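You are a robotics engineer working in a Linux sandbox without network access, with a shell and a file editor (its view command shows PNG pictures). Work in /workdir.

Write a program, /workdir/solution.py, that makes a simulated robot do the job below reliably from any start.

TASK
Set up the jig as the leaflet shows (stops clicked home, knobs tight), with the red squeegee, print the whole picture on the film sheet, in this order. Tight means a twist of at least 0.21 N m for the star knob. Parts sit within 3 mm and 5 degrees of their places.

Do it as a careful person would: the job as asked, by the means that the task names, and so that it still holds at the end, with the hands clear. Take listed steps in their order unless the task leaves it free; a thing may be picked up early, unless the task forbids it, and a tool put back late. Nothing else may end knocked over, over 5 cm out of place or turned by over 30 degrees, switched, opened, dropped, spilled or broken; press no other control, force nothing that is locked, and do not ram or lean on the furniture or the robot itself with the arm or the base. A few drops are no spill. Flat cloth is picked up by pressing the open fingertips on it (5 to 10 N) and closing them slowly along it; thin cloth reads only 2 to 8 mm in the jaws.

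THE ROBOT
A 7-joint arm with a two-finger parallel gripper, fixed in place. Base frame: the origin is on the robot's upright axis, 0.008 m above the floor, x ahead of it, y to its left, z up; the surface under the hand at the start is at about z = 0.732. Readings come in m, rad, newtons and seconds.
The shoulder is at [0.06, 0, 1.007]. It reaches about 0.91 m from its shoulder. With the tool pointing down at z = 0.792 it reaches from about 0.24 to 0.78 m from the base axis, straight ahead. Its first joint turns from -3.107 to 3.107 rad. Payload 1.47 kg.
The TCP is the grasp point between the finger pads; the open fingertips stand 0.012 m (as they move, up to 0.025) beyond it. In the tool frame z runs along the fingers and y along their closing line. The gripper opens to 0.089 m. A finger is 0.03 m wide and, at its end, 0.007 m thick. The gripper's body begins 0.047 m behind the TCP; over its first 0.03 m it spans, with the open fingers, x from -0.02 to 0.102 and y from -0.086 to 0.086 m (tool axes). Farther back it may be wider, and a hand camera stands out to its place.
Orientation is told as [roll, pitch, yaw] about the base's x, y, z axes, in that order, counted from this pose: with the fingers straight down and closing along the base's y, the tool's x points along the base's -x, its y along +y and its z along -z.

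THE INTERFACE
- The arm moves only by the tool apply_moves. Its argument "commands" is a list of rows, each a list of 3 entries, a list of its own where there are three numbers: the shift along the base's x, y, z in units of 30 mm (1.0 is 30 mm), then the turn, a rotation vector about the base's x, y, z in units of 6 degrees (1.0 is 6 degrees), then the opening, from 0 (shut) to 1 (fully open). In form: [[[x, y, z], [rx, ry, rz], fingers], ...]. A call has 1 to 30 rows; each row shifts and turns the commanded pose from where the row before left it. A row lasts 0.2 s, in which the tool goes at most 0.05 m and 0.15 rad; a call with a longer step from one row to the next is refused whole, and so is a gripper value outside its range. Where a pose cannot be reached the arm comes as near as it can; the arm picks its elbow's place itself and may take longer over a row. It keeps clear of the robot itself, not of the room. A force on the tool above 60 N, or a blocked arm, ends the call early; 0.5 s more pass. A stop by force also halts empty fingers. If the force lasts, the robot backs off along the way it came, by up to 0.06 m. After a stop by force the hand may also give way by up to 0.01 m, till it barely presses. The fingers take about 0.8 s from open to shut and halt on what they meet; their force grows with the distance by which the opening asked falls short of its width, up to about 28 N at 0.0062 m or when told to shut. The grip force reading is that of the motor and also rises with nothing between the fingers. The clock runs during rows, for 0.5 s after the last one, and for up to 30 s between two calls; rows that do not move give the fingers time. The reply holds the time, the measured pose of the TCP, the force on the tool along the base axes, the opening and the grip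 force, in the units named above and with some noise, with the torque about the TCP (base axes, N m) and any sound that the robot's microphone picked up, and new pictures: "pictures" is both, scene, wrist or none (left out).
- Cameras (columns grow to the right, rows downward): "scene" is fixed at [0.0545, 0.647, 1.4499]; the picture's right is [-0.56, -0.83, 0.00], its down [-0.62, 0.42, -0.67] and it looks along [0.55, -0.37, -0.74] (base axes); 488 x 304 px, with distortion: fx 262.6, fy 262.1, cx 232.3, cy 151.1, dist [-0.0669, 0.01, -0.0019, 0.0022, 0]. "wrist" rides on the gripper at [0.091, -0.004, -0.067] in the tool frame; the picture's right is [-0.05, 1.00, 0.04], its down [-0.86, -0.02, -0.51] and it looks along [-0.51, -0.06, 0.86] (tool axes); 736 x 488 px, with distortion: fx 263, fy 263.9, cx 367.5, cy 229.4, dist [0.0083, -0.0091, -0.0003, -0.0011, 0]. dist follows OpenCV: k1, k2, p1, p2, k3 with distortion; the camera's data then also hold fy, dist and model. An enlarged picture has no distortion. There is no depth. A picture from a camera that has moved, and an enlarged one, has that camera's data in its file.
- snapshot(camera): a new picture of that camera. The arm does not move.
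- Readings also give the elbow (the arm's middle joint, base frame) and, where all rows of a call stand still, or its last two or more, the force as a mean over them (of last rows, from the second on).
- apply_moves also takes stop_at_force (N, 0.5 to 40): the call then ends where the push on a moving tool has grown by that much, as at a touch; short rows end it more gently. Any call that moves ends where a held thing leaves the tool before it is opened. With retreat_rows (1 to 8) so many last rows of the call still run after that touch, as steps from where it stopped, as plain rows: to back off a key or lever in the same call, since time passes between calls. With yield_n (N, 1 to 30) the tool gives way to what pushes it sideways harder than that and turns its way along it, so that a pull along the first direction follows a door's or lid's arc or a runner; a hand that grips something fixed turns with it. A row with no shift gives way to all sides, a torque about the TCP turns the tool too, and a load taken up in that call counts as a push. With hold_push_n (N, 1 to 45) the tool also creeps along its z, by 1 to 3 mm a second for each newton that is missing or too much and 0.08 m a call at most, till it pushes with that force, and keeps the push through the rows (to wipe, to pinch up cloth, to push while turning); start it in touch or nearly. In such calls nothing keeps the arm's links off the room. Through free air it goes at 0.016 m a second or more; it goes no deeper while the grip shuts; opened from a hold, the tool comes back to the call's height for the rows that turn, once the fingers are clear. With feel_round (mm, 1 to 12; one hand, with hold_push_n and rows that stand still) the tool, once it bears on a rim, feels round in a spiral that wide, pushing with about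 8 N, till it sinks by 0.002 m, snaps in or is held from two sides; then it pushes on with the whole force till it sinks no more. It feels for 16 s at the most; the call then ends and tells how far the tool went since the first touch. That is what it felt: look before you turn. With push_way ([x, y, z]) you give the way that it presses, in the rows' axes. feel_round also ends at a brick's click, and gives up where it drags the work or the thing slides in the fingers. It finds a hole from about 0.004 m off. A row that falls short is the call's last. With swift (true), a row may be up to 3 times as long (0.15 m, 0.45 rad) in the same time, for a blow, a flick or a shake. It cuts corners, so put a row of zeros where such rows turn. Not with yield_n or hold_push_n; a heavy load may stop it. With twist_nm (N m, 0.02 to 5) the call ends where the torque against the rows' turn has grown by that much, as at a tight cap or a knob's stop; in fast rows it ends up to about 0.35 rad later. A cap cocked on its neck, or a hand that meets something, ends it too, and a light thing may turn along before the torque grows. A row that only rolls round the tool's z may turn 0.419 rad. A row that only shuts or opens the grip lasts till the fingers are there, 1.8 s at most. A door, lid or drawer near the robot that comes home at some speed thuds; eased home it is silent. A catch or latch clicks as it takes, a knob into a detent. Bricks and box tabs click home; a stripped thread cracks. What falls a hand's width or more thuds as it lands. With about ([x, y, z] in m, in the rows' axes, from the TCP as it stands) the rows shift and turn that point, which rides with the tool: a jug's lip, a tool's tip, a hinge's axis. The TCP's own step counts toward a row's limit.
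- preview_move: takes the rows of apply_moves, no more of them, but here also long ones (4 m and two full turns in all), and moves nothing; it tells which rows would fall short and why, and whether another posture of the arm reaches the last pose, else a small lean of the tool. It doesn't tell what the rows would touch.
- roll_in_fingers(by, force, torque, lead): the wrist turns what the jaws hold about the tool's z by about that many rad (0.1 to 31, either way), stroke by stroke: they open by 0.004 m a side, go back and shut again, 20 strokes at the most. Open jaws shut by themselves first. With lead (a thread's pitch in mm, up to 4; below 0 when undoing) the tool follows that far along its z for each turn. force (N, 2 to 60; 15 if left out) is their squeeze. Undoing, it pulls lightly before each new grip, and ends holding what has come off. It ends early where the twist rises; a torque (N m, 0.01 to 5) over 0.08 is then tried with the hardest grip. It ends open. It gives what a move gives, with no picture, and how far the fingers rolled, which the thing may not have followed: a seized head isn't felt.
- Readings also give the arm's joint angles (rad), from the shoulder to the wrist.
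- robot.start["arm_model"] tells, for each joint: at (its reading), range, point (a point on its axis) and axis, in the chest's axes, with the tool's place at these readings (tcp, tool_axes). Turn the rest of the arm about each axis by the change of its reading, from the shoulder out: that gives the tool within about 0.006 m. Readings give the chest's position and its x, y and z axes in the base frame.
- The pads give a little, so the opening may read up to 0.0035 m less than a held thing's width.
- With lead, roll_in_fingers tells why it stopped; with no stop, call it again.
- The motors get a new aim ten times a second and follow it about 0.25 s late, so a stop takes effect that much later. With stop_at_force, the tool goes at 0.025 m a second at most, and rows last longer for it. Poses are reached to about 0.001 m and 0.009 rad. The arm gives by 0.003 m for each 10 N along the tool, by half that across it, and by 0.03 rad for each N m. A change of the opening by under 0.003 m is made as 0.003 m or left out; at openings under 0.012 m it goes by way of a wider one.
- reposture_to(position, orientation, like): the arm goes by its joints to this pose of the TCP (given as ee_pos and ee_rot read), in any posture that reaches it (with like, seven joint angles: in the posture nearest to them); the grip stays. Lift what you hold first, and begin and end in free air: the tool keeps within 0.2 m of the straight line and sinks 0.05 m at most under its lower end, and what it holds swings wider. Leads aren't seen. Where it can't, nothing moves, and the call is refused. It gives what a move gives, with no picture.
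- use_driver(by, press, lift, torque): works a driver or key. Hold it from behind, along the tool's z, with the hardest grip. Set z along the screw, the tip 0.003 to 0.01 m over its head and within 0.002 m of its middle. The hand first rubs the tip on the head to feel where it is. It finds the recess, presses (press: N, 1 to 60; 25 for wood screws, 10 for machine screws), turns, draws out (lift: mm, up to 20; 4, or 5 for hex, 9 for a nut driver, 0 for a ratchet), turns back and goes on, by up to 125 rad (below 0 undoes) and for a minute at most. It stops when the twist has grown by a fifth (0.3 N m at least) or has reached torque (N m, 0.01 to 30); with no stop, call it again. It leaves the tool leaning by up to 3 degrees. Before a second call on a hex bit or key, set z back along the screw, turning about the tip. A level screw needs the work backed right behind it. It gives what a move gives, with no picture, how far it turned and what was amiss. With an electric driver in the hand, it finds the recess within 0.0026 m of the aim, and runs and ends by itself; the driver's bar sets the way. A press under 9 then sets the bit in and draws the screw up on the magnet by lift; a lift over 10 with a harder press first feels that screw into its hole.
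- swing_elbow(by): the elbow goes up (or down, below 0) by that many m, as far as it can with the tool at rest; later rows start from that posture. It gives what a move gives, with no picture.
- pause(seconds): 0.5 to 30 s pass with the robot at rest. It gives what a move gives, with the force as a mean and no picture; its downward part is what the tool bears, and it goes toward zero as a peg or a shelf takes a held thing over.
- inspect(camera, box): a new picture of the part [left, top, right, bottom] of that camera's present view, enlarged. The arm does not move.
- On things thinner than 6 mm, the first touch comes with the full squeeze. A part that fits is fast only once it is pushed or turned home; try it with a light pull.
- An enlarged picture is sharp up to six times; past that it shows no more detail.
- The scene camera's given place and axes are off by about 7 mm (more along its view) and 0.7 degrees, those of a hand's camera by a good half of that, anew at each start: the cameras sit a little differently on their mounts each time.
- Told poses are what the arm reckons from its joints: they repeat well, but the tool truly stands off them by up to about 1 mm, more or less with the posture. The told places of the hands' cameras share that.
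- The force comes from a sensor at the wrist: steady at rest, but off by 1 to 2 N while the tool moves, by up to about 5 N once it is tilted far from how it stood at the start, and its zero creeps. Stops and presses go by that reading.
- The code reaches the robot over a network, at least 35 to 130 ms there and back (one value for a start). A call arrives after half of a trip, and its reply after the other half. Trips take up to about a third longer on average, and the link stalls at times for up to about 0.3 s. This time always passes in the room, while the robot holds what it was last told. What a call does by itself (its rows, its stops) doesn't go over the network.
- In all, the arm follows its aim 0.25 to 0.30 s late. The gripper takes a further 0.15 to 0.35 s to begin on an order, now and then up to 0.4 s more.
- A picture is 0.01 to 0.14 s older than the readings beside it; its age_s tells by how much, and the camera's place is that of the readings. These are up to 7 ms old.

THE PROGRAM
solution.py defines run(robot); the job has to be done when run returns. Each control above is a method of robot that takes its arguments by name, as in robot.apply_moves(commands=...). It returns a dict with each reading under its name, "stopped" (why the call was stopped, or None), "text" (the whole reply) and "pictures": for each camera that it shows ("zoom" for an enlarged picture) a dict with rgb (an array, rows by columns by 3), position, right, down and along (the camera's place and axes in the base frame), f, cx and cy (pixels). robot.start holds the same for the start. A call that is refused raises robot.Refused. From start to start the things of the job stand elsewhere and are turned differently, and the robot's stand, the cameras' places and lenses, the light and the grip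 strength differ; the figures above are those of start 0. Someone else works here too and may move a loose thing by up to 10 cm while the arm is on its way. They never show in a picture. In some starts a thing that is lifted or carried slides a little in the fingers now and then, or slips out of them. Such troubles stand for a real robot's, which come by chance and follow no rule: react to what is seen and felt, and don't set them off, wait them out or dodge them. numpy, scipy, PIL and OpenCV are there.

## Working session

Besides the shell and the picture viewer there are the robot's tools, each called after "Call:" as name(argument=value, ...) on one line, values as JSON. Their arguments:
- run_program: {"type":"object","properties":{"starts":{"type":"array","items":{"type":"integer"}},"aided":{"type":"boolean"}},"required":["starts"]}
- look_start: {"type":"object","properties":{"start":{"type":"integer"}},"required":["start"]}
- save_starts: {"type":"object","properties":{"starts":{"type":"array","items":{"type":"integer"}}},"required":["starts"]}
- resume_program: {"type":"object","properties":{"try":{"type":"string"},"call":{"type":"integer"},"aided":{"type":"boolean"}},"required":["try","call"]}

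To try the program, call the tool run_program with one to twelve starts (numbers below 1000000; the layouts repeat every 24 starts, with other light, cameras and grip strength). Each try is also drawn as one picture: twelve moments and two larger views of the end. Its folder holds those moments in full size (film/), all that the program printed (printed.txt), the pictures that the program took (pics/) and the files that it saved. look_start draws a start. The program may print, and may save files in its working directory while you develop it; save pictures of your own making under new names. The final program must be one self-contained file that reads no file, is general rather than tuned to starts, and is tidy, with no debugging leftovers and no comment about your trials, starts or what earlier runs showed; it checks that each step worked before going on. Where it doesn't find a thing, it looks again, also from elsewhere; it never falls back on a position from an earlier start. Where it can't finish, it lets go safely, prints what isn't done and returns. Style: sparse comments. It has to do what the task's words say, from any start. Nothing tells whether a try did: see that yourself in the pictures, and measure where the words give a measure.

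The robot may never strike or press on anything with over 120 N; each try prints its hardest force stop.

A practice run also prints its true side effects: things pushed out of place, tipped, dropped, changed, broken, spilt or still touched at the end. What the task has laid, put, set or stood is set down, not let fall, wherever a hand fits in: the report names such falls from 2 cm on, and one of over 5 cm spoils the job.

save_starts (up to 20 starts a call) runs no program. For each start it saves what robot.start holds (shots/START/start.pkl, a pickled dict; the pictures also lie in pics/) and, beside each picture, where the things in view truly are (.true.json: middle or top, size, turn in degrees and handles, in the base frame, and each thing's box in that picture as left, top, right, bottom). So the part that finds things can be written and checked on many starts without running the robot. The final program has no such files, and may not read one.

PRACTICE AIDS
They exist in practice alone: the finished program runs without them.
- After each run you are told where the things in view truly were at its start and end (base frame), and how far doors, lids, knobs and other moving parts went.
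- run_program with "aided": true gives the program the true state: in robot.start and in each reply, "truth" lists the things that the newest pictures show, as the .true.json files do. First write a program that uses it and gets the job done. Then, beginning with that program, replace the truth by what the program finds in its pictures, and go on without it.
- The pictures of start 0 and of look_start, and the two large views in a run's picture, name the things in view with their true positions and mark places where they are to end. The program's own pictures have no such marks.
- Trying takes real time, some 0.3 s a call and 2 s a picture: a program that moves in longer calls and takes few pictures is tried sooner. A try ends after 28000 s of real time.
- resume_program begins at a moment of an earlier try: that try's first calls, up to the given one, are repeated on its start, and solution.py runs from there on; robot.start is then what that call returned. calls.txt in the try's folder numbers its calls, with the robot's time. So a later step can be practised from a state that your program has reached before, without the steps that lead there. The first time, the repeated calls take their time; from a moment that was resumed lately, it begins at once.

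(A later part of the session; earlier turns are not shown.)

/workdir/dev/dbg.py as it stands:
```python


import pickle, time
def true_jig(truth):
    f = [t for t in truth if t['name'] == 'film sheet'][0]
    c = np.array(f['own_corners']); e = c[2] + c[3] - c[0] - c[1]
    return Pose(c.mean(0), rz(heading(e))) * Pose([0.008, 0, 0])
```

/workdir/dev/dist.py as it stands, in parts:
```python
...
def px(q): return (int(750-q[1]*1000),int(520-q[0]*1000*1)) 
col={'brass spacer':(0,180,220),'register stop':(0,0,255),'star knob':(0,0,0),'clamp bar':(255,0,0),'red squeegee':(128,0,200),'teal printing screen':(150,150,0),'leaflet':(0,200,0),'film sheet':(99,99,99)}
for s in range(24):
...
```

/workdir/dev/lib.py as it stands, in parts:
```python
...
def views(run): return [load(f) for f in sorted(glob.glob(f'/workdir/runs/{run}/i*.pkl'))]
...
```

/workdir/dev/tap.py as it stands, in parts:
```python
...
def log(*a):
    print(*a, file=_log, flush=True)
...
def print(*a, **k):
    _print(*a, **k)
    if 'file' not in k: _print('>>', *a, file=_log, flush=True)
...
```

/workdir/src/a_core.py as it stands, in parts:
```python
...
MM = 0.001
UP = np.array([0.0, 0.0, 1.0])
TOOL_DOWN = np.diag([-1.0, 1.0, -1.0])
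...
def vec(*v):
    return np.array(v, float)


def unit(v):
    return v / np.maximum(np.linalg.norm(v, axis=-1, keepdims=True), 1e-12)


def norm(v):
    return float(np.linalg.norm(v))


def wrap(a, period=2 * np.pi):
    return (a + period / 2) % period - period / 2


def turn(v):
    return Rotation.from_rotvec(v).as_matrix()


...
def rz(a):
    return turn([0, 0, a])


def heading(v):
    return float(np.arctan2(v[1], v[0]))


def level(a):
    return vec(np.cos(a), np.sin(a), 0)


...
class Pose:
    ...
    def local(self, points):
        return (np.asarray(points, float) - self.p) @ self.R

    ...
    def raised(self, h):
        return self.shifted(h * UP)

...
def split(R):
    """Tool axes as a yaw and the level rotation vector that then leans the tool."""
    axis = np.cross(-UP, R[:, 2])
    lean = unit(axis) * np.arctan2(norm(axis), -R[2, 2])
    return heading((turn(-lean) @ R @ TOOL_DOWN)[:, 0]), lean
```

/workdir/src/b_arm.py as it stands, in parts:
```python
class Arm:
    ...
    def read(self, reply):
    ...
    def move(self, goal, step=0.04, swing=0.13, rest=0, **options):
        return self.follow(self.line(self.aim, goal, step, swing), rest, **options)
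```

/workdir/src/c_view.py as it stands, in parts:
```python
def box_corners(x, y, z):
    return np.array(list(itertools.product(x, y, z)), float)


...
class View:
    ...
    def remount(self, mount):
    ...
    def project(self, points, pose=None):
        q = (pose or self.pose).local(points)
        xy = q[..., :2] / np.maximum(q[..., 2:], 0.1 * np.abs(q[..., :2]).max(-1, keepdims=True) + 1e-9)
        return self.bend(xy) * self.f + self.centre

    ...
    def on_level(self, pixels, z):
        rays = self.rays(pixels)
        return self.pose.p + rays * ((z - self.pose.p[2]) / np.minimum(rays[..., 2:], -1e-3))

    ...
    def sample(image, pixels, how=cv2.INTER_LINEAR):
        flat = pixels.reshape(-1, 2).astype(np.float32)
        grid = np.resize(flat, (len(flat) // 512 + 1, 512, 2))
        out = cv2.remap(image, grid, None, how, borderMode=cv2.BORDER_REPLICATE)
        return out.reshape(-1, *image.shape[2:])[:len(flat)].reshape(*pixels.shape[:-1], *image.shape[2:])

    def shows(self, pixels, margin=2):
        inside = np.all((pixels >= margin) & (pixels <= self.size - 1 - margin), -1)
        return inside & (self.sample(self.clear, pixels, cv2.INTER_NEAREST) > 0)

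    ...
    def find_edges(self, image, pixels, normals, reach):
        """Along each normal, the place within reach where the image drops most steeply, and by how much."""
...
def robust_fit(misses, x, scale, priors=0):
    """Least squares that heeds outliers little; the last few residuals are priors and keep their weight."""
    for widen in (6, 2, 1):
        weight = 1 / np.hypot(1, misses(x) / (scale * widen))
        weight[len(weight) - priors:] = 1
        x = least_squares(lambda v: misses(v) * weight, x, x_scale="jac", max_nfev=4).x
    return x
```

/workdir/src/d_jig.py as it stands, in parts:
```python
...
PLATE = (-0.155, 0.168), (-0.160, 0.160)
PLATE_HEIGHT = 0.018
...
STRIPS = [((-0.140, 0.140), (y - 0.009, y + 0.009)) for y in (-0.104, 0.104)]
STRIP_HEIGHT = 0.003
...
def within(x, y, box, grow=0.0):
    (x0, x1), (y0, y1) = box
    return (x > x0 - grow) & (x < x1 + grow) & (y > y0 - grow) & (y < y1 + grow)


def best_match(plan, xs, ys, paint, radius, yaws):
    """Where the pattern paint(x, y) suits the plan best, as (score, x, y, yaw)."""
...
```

View /workdir/v/a.png

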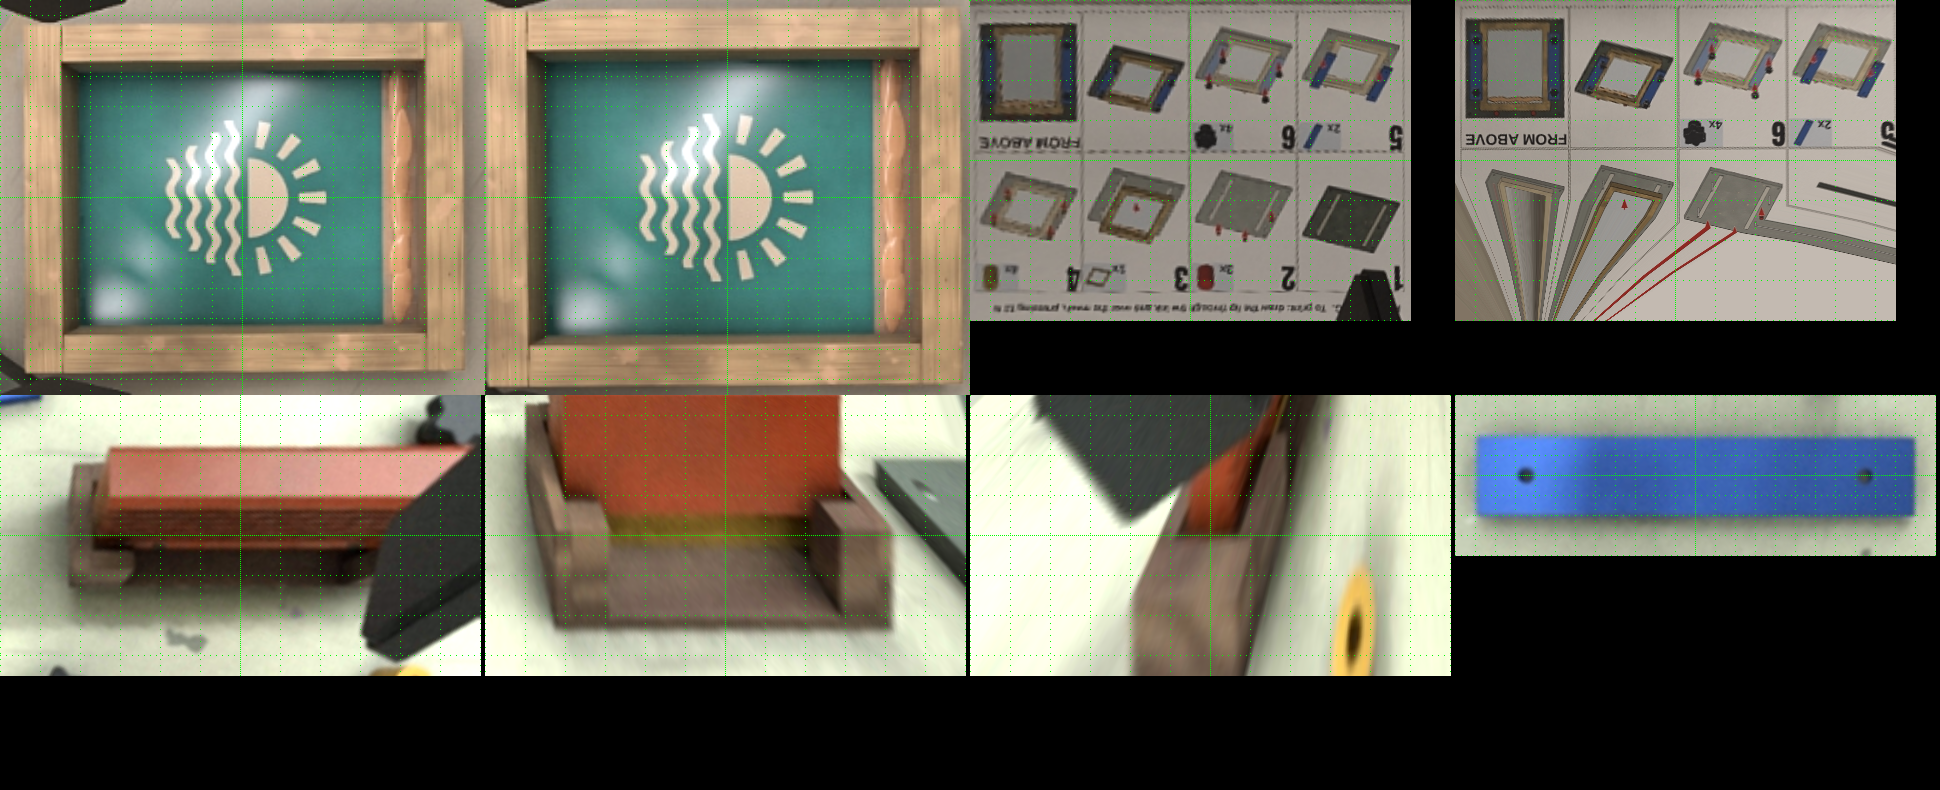

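```bash
cd /workdir; cat > src/e_shapes.py <<'E'
def rings(*profile, sides=40):
    angles = np.arange(sides) * 2 * np.pi / sides
    return np.array([(r * np.cos(a), r * np.sin(a), z) for r, z in profile for a in angles]) * MM


def knob_pieces():
    angles = np.radians(np.arange(-18, 19, 4.5))
    lobe = np.array([(14.3 + 2.0 * np.cos(6 * a)) * level(a) for a in angles] + [vec(8, 7.5, 0), vec(8, -7.5, 0)]) * MM
    lobe = np.r_[lobe - 1.0 * MM * UP, lobe + 12.5 * MM * UP]
    return [rings((8, -13), (8, 0)), rings((12.3, -1), (12.3, 12.5))] + [lobe @ rz(k * np.pi / 3) for k in range(6)]


def centred(x, y, z):
    return (-x / 2, x / 2), (-y / 2, y / 2), (-z / 2, z / 2)


# Each thing in its own frame: round ones about z, a stop's hole toward -z, the screen's ink toward +x.
ROUND = {"stop": (0.008, 0.021), "spacer": (0.009, 0.027), "knob": (0.0165, 0.026)}
BOXES = {
    "bar": [centred(0.220, 0.040, 0.009)],
    "screen": [((-0.145, 0.145), (y - 0.0125, y + 0.0125), (-0.0125, 0.0125)) for y in (-0.1025, 0.1025)]
    + [((x - 0.0125, x + 0.0125), (-0.115, 0.115), (-0.0125, 0.0125)) for x in (-0.1325, 0.1325)]
    + [((-0.125, 0.125), (-0.095, 0.095), (-0.0125, -0.012))],
    "squeegee": [((-0.011, 0.011), (-0.075, 0.075), (-0.025, 0.049))],
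    "holder": [((-0.031, 0.031), (-0.089, 0.089), (0, 0.009))]
    + [((-0.031, 0.031), (y - 0.016, y + 0.016), (0, 0.056)) for y in (-0.073, 0.073)],
    "leaflet": [((0, 0.287), (-0.196, 0.196), (-0.06, 0))],
    "jig": [PLATE + ((-PLATE_HEIGHT, 0),)] + [strip + ((0, STRIP_HEIGHT),) for strip in STRIPS]
    + [((p[0] - 0.003, p[0] + 0.003), (p[1] - 0.003, p[1] + 0.003), (0, h))
       for places, h in ((PINS, PIN_HEIGHT), (STUDS, STUD_HEIGHT)) for p in places],
}
PIECES = {"stop": [rings((8, -10.5), (8, 9.2), (7, 10.5))], "spacer": [rings((9, -13.5), (9, 13.5))],
          "knob": knob_pieces(), **{kind: [box_corners(*b) for b in boxes] for kind, boxes in BOXES.items()}}
ON_SIDE = turn([0, np.pi / 2, 0])
LEAFLET_SLOPE = turn([0, -np.pi / 3, 0])


class Thing:
    def __init__(self, kind, pose, quality=1.0):
        self.kind, self.pose, self.quality = kind, pose, quality
        self.fixed = kind in ("jig", "holder", "leaflet")
        self.hole_known = False
        self.failures = 0

    @property
    def lying(self):
        return self.kind in ROUND and abs(self.pose.R[2, 2]) < 0.7

    def distance(self, points):
        """How far the points are from the thing; below zero within it."""
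        q = self.pose.local(points)
        if self.kind in ROUND:
            radius, height = ROUND[self.kind]
            gaps = [np.c_[np.hypot(q[:, 0], q[:, 1]) - radius, np.abs(q[:, 2]) - height / 2]]
        else:
            gaps = [np.maximum(np.min(box, 1) - q, q - np.max(box, 1)) for box in BOXES[self.kind]]
        return np.min([np.linalg.norm(np.maximum(g, 0), axis=1) + np.minimum(g.max(1), 0) for g in gaps], 0)

    def hulls(self, view):
        for piece in PIECES[self.kind]:
            if view.pose.local(self.pose(piece))[:, 2].max() > 0:
                pixels = view.project(self.pose(piece))
                order = cv2.convexHull(pixels.astype(np.float32), returnPoints=False)[:, 0]
                yield piece[order], pixels[order]

    def mask(self, view, grow=0.0):
        mask = np.zeros(view.rgb.shape[:2], np.uint8)
        rim = int(min(2 * grow * view.f[0] / max(view.pose.local(self.pose.p)[2], 0.1), 200))
        for _, pixels in self.hulls(view):
            hull = np.round(pixels).astype(np.int32)
            cv2.fillConvexPoly(mask, hull, 1)
            if rim:
                cv2.polylines(mask, [hull], True, 1, rim)
        return mask > 0

    def outline(self, view, count=120):
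        """Points of the thing, in its own frame, that lie on its outline in the view, with the normals there."""
        hulls = list(self.hulls(view))
        if not hulls:
            return np.zeros((0, 3)), np.zeros((0, 2))
        sides = [np.roll(pixels, -1, 0) - pixels for _, pixels in hulls]
        normals = [unit(np.c_[side[:, 1], -side[:, 0]]) for side in sides]
        all_points, all_normals = [], []
        for k, (corners, _) in enumerate(hulls):
            ends = np.r_[0, np.cumsum(np.linalg.norm(sides[k], axis=1))]
            at = np.interp(np.linspace(0, ends[-1], count, endpoint=False), ends, np.arange(len(ends)))
            i, share = at.astype(int) % len(corners), at[:, None] % 1
            points = corners[i] * (1 - share) + np.roll(corners, -1, 0)[i] * share
            pixels = view.project(points) + 0.3 * normals[k][i]
            free = np.ones(count, bool)
            for (_, other), n in zip(hulls, normals):
                free &= (pixels @ n.T - np.sum(other * n, 1)).max(1) > 0
            all_points.append(points[free])
            all_normals.append(normals[k][i][free])
        return np.concatenate(all_points), np.concatenate(all_normals)
E
cat > src/f_see.py <<'E'
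def ramp(x, low, high):
    return np.clip((x - low) / (high - low), 0, 1).astype(np.float32)


def shade(view, kind):
    """How much each pixel has the colour of this kind of thing, judged against the table's colour."""
    tone = np.log((cv2.GaussianBlur(view.rgb, (0, 0), 0.5 + view.f[0] / 2000) + 4) / (view.table + 4))
    red, yellow = tone[..., 0] - tone[..., 1], tone[..., 1] - tone[..., 2]
    if kind == "stop":
        return ramp(red - 0.7 * np.maximum(yellow, 0), 0.12, 0.55)
    if kind == "squeegee":
        return ramp(red - 0.7 * np.maximum(yellow, 0), 0.08, 0.35)
    if kind == "spacer":
        return ramp(yellow - 0.8 * np.maximum(red - 0.25, 0), 0.12, 0.55)
    if kind == "bar":
        return ramp(np.minimum(-yellow - 0.3 * red, -1.3 * yellow), 0.15, 0.55)
    if kind == "screen":
        return ramp(-red, 0.08, 0.3)
    light = tone.max(2).astype(np.float32)
    small = cv2.resize(light, None, fx=0.125, fy=0.125, interpolation=cv2.INTER_AREA)
    around = cv2.morphologyEx(small, cv2.MORPH_CLOSE, np.ones([int(view.f[0] / 24) | 1] * 2))
    around = np.clip(cv2.resize(cv2.GaussianBlur(around, (0, 0), 2), light.shape[::-1]), -0.35, 0.2)
    return ramp(around - light - np.clip(yellow, -0.15, 0.3) - 2 * np.maximum(np.abs(red) - 0.12, 0), 0.3, 0.8)


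def flat_move(pose, x):
    return Pose(pose.p + vec(x[0], x[1], 0), rz(x[2]) @ pose.R)


def fit_outline(view, image, valid, thing, reaches, move=flat_move, spread=(1, 1, 3)):
    """Moves the thing till its outline lies on the image's edges. Returns the share of the outline that does."""
    def misses(x):
        pixels = view.project(move(start, x)(points[good]))
        return np.r_[np.sum((pixels - found[good]) * normals[good], 1), x / spread]

    start, x = thing.pose, np.zeros(len(spread))
    scale = view.f[0] / max(view.pose.local(start.p)[2], 0.03)
    for reach in reaches:
        points, normals = thing.outline(view)
        if len(points) < 20:
            return 0.0
        pixels = view.project(thing.pose(points))
        span = max(2.0, reach * scale)
        found, strength = view.find_edges(image, pixels, normals, span)
        shown = view.shows(pixels) & (view.sample(valid.view(np.uint8), pixels, cv2.INTER_NEAREST) > 0)
        good = shown & (strength * max(0.5, span / 40) > 0.02)
        if good.sum() < 15:
            return 0.0
        x = robust_fit(misses, x, 0.3 + 0.12 * span, len(x))
        thing.pose = move(start, x)
    return np.sum(np.abs(misses(x)[:-len(x)]) < max(1.0, 0.6 * MM * scale)) / max(shown.sum(), 0.3 * len(shown))


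def cover(view, image, valid, thing):
    """The share of the thing that is in plain view, and how much of that has its colour."""
    mask = thing.mask(view)
    whole = view.shows(view.project(thing.pose(np.concatenate(PIECES[thing.kind])))).mean()
    shown = mask & valid
    return min(whole, shown.sum() / max(mask.sum(), 1)), float(image[shown].mean()) if shown.any() else 0.0


def rests(kind, yaw):
    """The ways a round part may lie, as its axes and the height of its middle."""
    radius, height = ROUND[kind]
    if kind != "knob":
        return [(np.eye(3), height / 2)] + [(rz(yaw + k * np.pi / 3) @ ON_SIDE, radius) for k in range(3)]
    ways = [(rz(k * np.pi / 9) @ flip, height / 2) for flip in (np.eye(3), TOOL_DOWN) for k in range(3)]
    return ways + [(rz(yaw + k * np.pi / 4) @ ON_SIDE @ rz(np.pi / 6), 0.0145) for k in range(8)]


def fit_round(view, image, valid, kind, pixel, ground):
    """The round part that best explains the patch of colour at this pixel."""
    def rate(thing):
        edges = fit_outline(view, image, valid, thing, (0.005, 0.002, 0.001))
        shown, colour = cover(view, image, valid, thing)
        usual = thing.lying if kind == "stop" else thing.pose.R[2, 2] > 0.9
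        thing.quality = edges * min(1, colour / 0.75) * min(1, shown / 0.7) * (1 if usual else 0.88)

    best = None
    for axes, height in sorted(rests(kind, 0), key=lambda way: (way[0][2, 2] > 0.9) == (kind == "stop")):
        thing = Thing(kind, Pose(view.on_level(pixel, ground + height), axes))
        rate(thing)
        best = max(best or thing, thing, key=lambda t: t.quality)
        if best.quality > 0.88:
            break
    return best


def patches(plan, cell, radius):
    """Middles of the separate patches in a plan that are about as wide as a part of this radius."""
    solid = ndimage.binary_fill_holes(plan > 0.5).astype(np.uint8)
    depth = cv2.GaussianBlur(cv2.distanceTransform(solid, cv2.DIST_L2, 5), (0, 0), 0.3 * radius / cell) * cell
    peaks = (depth == ndimage.maximum_filter(depth, int(2.4 * radius / cell))) & (depth > 0.45 * radius)
    return np.argwhere(peaks & (depth < 1.25 * radius))
E
cat > src/g_bench.py <<'E'
NEEDED = {"stop": 3, "screen": 1, "spacer": 4, "bar": 2, "knob": 4, "squeegee": 1}
BENCH = (-0.215, 0.46), (-0.74, 0.70)


class Bench:
    """What is known to be on the table."""

    def __init__(self, jig):
        self.jig = jig
        self.top = jig.raised(-PLATE_HEIGHT)
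        self.things = [Thing("jig", jig)]
        self.colours = {}

    def all(self, *kinds):
        return [t for t in self.things if t.kind in kinds]

    def loose(self, kind):
        return [t for t in self.all(kind) if not t.fixed]

    def forget(self, *things):
        self.things = [t for t in self.things if t not in things]

    def ground(self, point):
        """The height of whatever a small part at this place would rest on."""
        z = self.top.p[2]
        for thing in self.all("jig", "screen", "bar"):
            x, y, _ = thing.pose.local(point)
            for box in BOXES[thing.kind]:
                if np.ptp(box[0]) > 0.01 and within(x, y, box[:2]):
                    z = max(z, thing.pose.p[2] + box[2][1])
        return z

    def plain(self, view, kinds, grow=0.004):
        """The pixels that neither the hand nor things of these kinds take up."""
        valid = view.clear > 0
        for thing in self.all(*kinds):
            valid &= ~thing.mask(view, grow)
        return valid

    def balance(self, view):
        """Gives the view the table's colour, from itself or else from the last such picture that showed it."""
        pixels = np.stack(np.meshgrid(*[np.arange(4, n, 8) for n in view.size.astype(int)]), -1).reshape(-1, 2)
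        x, y, _ = self.top.local(view.on_level(pixels, self.top.p[2])).T
        bare = self.plain(view, PIECES)[pixels[:, 1], pixels[:, 0]] & within(x, y, BENCH, -0.06)
        enlarged = view.f[0] > 0 and not view.dist.any()
        if bare.sum() > 300:
            self.colours[enlarged] = np.median(view.rgb[pixels[bare, 1], pixels[bare, 0]], 0)
        view.table = self.colours.get(enlarged, self.colours.get(False, np.median(view.rgb, (0, 1))))
        return view

    def plan(self, view, image, height, cell):
        xs, ys = (np.arange(*span, cell) for span in BENCH)
        plan, valid = view.plan(self.top.raised(height), xs, ys, image)
        eye = self.top.local(view.pose.p)
        steep = np.hypot(xs[:, None] - eye[0], ys - eye[1]) < 1.3 * (eye[2] - height)
        return plan * (valid & steep), xs, ys

    def find_leaflet(self, views):
        """Its dark drawings on white give its place."""
        drawings = [(0.06, -0.14, 0.03, 0.036), (0.066, -0.047, 0.012, 0.03), (0.194, 0.141, 0.018, 0.028),
                    (0.116, 0.015, 0.004, 0.004), (0.116, 0.087, 0.006, 0.002)]
        dark = [(u + i * du, v + j * dv, 0) for u, v, du, dv in drawings for i in (-1, 0, 1) for j in (-1, 1)]
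        white = [(u, v, 0) for u in (0.02, 0.1, 0.138) for v in (-0.08, -0.05, -0.02)]
        white += [(u, v, 0) for u in (0.098, 0.138, 0.226) for v in (0.03, 0.06, 0.1, 0.14, 0.17)]
        white += [(0.138, -0.17, 0), (0.138, -0.12, 0), (0.224, -0.14, 0), (0.05, 0.002, 0), (0.003, -0.14, 0)]
        marks = np.array(dark + white) @ LEAFLET_SLOPE.T
        weights = np.r_[np.full(len(dark), -1 / len(dark)), np.full(len(white), 1 / len(white))]

        def search(xs, ys, yaws, blur):
            spots = np.array(list(itertools.product(xs, ys, [0])))
            scores = np.zeros((len(yaws), len(spots)))
            for view in views:
                light = cv2.GaussianBlur(view.rgb.mean(2), (0, 0), blur) + 4
                paper = cv2.morphologyEx(light, cv2.MORPH_CLOSE, np.ones((151, 151)))
                tone = np.where(self.plain(view, ("jig",)), ramp(light / paper, 0.45, 0.85) - 0.5, 0).astype(np.float32)
                for k, yaw in enumerate(yaws):
                    pixels = view.project(self.top(spots[:, None] + marks @ rz(yaw).T))
                    scores[k] += (view.sample(tone, pixels) * view.shows(pixels)) @ weights
            k, i = np.unravel_index(scores.argmax(), scores.shape)
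            return spots[i], yaws[k], scores[k, i] / len(views)

        spot, yaw, _ = search(np.arange(0.19, 0.42, 0.008), np.arange(-0.22, 0.2, 0.008), np.arange(-0.35, 0.36, 0.05), 2.5)
        fine = np.linspace(-1, 1, 9)
        spot, yaw, score = search(spot[0] + 0.008 * fine, spot[1] + 0.008 * fine, yaw + 0.05 * fine, 1.5)
        if score > 0.35:
            self.forget(*self.all("leaflet"))
            self.things.append(Thing("leaflet", self.top * Pose(spot, rz(yaw) @ LEAFLET_SLOPE), score))

    def find_squeegee(self, views):
        """Only its top shows red at that height from every side."""
        def paint(x, y):
            top = BOXES["squeegee"][0][:2]
            return 1.4 * within(x, y, top) - 0.4 * within(x, y, top, 0.012)

        images = [shade(view, "squeegee") for view in views]
        red, seen = 1, 0
        for view, image in zip(views, images):
            plan, xs, ys = self.plan(view, image + 1, 0.1, 0.003)
            red, seen = np.minimum(red, np.where(plan > 0, plan - 1, 1)), seen + (plan > 0)
        score, x, y, yaw = best_match(red * (seen > 1), xs, ys, paint, 0.1, np.radians(np.arange(-90, 90, 2)))
        if score > 0.3:
            self.forget(*self.all("squeegee", "holder"))
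            place = self.top * Pose([x, y, 0], rz(yaw))
            self.things += [Thing("squeegee", place.raised(0.057), score), Thing("holder", place)]

    def spot_round(self, view, image, valid, kind):
        radius, height = ROUND[kind]
        middle = 0.6 * height
        plan, xs, ys = self.plan(view, image * valid, middle, 0.0015)
        for i, j in patches(plan, 0.0015, radius)[:30]:
            spot = self.top([xs[i], ys[j], middle])
            pixel = view.project(spot)
            if not any(t.fixed and t.mask(view, 0.004)[int(pixel[1]), int(pixel[0])] for t in self.all(kind)):
                grounds = {self.ground(view.on_level(pixel, spot[2] + h)) for h in (0, PLATE_HEIGHT, 0.046)}
                fits = [fit_round(view, image, valid, kind, pixel, ground) for ground in grounds]
                fits = [t for t, ground in zip(fits, grounds) if abs(self.ground(t.pose.p) - ground) < 0.004]
                yield from sorted(fits, key=lambda t: -t.quality)[:1]

    def spot_bars(self, view, image, valid):
        def paint(x, y):
            return 1.5 * within(x, y, top) - 0.5 * within(x, y, top, 0.006)

        top = BOXES["bar"][0][:2]
        plan, xs, ys = self.plan(view, ((image - 0.5) * valid).astype(np.float32), 0.009, 0.003)
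        for thing in self.all("bar"):
            if thing.fixed:
                plan[self.plan(view, thing.mask(view, 0.005).astype(np.float32), 0.009, 0.003)[0] > 0] = 0
        for _ in range(2):
            if (plan > 0).sum() < 300:
                return
            _, x, y, yaw = best_match(plan + 0.6 * np.maximum(plan, 0), xs, ys, paint, 0.125, np.radians(np.arange(0, 180, 3)))
            bar = Thing("bar", self.top * Pose([x, y, 0.0045], rz(yaw)))
            edges = fit_outline(view, image, valid, bar, (0.008, 0.003, 0.002))
            shown, colour = cover(view, image, valid, bar)
            bar.quality = edges * min(1, colour / 0.8) * min(1, shown / 0.8)
            yield bar
            q = (np.stack(np.meshgrid(xs, ys, [0], indexing="ij"), -1)[:, :, 0] - [x, y, 0]) @ rz(yaw)
            plan[within(q[..., 0], q[..., 1], top, 0.003)] = -0.5

    def update(self, view, kinds=("bar", "stop", "spacer", "knob")):
        """Takes in what the view shows of the loose parts, and drops those that it shows to be gone."""
        valid = self.plain(view, ("squeegee", "holder", "leaflet"))
        for kind in kinds:
            image = shade(view, kind)
            found = self.spot_bars(view, image, valid) if kind == "bar" else self.spot_round(view, image, valid, kind)
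            seen = []
            for new in [t for t in found if t.quality > 0.62]:
                same = [t for t in self.all(kind) if norm((t.pose.p - new.pose.p)[:2]) < (0.03 if kind == "bar" else 0.014)]
                old = same[0] if same else new
                if not same:
                    self.things.append(new)
                elif not old.fixed and (new.quality > old.quality or new.quality > 0.8 and norm(old.pose.p - new.pose.p) > 0.004):
                    self.shift(old, new)
                seen.append(old)
            for old in self.loose(kind):
                if old not in seen:
                    nearer = [t.mask(view) for t in self.things if t is not old and t.kind != "bar"]
                    shown, colour = cover(view, image, valid & ~np.any(nearer, 0), old)
                    if shown > 0.45 and colour < (0.6 if kind == "bar" else 0.3):
                        self.forget(old)

    @staticmethod
    def shift(old, new):
        """Gives a known thing its newly measured pose, keeping which way round it is."""
        axis = 0 if old.kind == "bar" else 2
        agree = old.pose.R[:, axis] @ new.pose.R[:, axis]
        old.hole_known &= abs(agree) > 0.9 and norm(old.pose.p - new.pose.p) < 0.014
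        flip = np.diag([-1.0, -1, 1]) if old.kind == "bar" else np.diag([1.0, -1, -1])
        old.pose = Pose(new.pose.p, new.pose.R @ flip) if agree < 0 and old.kind in ("stop", "bar") else new.pose
        old.quality = new.quality
E
cat > dev/t_see.py <<'E'
exec(open('dev/lib.py').read())
for run in sys.argv[1:]:
    V=[v for v in views(run) if v.d['kind']=='wrist']; J=V[-1].J; t0=time.time()
    M=Pose(*V[-1].d['mount'])
    for v in V: v.remount(M)
    B=Bench(J)
    for v in V: B.balance(v)
    B.find_squeegee([V[0]]+V[6:10]); B.find_leaflet([V[0],V[2],V[4],V[9]]); t1=time.time()
    for v in [V[0]]+V[6:11]: B.update(v)
    T={(t['name'].split()[-1],tuple(t['centre'])):t for v in V for t in v.d['truth']}
    print(run,f'{t1-t0:.1f} {time.time()-t1:.1f}s',{k:len(B.all(k)) for k in PIECES})
    o=''
    for t in B.things[1:]:
        c=[x for k,x in T.items() if k[0]==t.kind]
        p=t.pose.p
        if t.kind=='leaflet': o+=f'leaf {B.top.local(p).round(3)} {np.degrees(t.pose.yaw-J.yaw):.0f} q{t.quality:.2f} '; p=p+level(t.pose.yaw)*0.0895+UP*.123
        if not c: continue
        x=min(c,key=lambda x:norm(x['centre']-p)); e=(J.local(p)-J.local(x['centre']))*1000
        dy=wrap(np.degrees(heading(t.pose.R[:,2]) if t.lying else t.pose.yaw)-x['yaw']-(90 if t.kind in('bar','leaflet','squeegee') else 0),60 if t.kind=='knob' else 180)
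        o+=f"{t.kind[:4]}{'L' if t.lying else ''} {e.round().astype(int)} {'' if t.kind=='spacer' else round(dy)} q{t.quality:.2f}; " if norm(e)<10 else f'FALSE {t.kind} {B.top.local(p)} q{t.quality:.2f}; '
    print('   ',o.replace('  ',' '))
E
python3 dev/t_see.py 008_start{1,2,4,5,7,8,10}
```

```text
008_start1 1.4 15.0s {'stop': 3, 'spacer': 4, 'knob': 0, 'bar': 2, 'screen': 0, 'squeegee': 1, 'holder': 1, 'leaflet': 0, 'jig': 1}
    sque [ 0 2 -1] 2 q0.66; bar [0 1 0] 0 q0.98; stopL [-1 -1 -1] -3 q0.98; stopL [ 1 1 -1] 0 q1.00; spac [0 1 0] q1.00; spac [-1 0 0] q0.97; spac [0 1 0] q0.97; stopL [-1 1 -1] 27 q0.97; spac [0 0 0] q1.00; bar [-1 0 0] 0 q0.94; 
008_start2 1.3 34.7s {'stop': 3, 'spacer': 4, 'knob': 0, 'bar': 2, 'screen': 0, 'squeegee': 1, 'holder': 1, 'leaflet': 0, 'jig': 1}
    sque [-1 1 -1] 2 q0.73; bar [ 0 1 -1] 0 q0.99; stopL [-1 0 -1] -1 q1.00; stopL [ 0 0 -1] -13 q1.00; stopL [ 0 1 -1] -2 q1.00; spac [-1 0 -1] q1.00; spac [-1 0 -1] q1.00; spac [-1 0 -1] q1.00; bar [ 0 0 -1] 0 q0.98; spac [ 1 1 -1] q1.00; 
008_start4 1.4 32.6s {'stop': 3, 'spacer': 5, 'knob': 0, 'bar': 2, 'screen': 0, 'squeegee': 1, 'holder': 1, 'leaflet': 0, 'jig': 1}
    sque [-1 1 -1] 2 q0.68; stopL [-1 -3 -1] 0 q1.00; stopL [-3 0 -1] -3 q0.97; stopL [-1 -1 -1] 19 q1.00; spac [ 0 -1 -2] q1.00; FALSE spacer [0.1545 0.3334 0.0135] q0.69; spac [ 0 0 -2] q1.00; bar [-2 1 -2] 0 q0.99; spac [-2 1 -2] q1.00; bar [-1 0 -2] 0 q0.92; spac [-2 -1 -2] q1.00; 
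008_start5 1.4 30.9s {'stop': 3, 'spacer': 4, 'knob': 0, 'bar': 2, 'screen': 0, 'squeegee': 1, 'holder': 1, 'leaflet': 0, 'jig': 1}
    sque [ 1 4 -1] 2 q0.72; bar [-2 0 -1] 0 q0.99; stopL [ 0 -2 -1] -7 q1.00; spac [ 0 -3 -1] q0.96; spac [-1 -1 -1] q1.00; spac [ 0 -1 -1] q1.00; stopL [-1 0 -1] 0 q1.00; spac [ 0 -2 -1] q1.00; bar [-1 -1 -1] 0 q0.97; stopL [-2 0 -1] 1 q1.00; 
008_start7 1.3 28.5s {'stop': 2, 'spacer': 4, 'knob': 0, 'bar': 2, 'screen': 0, 'squeegee': 1, 'holder': 1, 'leaflet': 0, 'jig': 1}
    sque [ 1 1 -1] 2 q0.71; bar [ 0 -1 -1] 0 q0.98; stopL [ 0 -1 -1] -3 q0.93; spac [ 1 -1 -1] q0.90; spac [-1 0 -1] q0.86; spac [-1 -1 -1] q0.88; spac [ 1 -1 -1] q0.91; stopL [-1 0 -1] -1 q0.93; bar [ 0 0 -1] 0 q0.97; 
008_start8 1.3 28.7s {'stop': 3, 'spacer': 4, 'knob': 0, 'bar': 2, 'screen': 0, 'squeegee': 1, 'holder': 1, 'leaflet': 0, 'jig': 1}
    sque [2 2 0] 3 q0.72; bar [0 0 0] 0 q1.00; stopL [ 1 -1 0] 1 q1.00; spac [ 1 -2 0] q1.00; spac [ 1 -1 0] q1.00; spac [ 2 -2 0] q1.00; spac [ 1 -1 0] q1.00; bar [ 0 -1 0] 0 q1.00; stopL [ 1 -2 0] -1 q1.00; stopL [0 1 0] -17 q0.75; 
008_start10 1.4 24.2s {'stop': 3, 'spacer': 4, 'knob': 0, 'bar': 2, 'screen': 0, 'squeegee': 1, 'holder': 1, 'leaflet': 0, 'jig': 1}
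    sque [ 0 -2 -1] -2 q0.68; stopL [ 0 -1 -1] 2 q1.00; stopL [-1 0 -1] -3 q0.84; stopL [ 0 -1 -1] 23 q1.00; spac [ 1 0 -1] q1.00; bar [ 0 1 -1] 0 q1.00; bar [ 0 -1 -1] 0 q1.00; spac [-1 -2 -1] q1.00; spac [-1 -2 -1] q0.95; spac [-1 -2 -1] q0.99; 
```

```bash
cd /workdir && ls && wc -l src/*.py dev/*.py
```

```text
__pycache__
dev
pics
runs
shots
solution.py
src
start0
v
  145 src/a_core.py
   66 src/b_arm.py
  120 src/c_view.py
   92 src/d_jig.py
   95 src/e_shapes.py
   94 src/f_see.py
  170 src/g_bench.py
   26 src/k_eye.py
   63 src/m_job.py
   35 dev/base0.py
    7 dev/dbg.py
   26 dev/dist.py
   30 dev/lib.py
   15 dev/m.py
   21 dev/sheet.py
   21 dev/t_see.py
   38 dev/tap.py
   11 dev/x_collect.py
 1075 total
```

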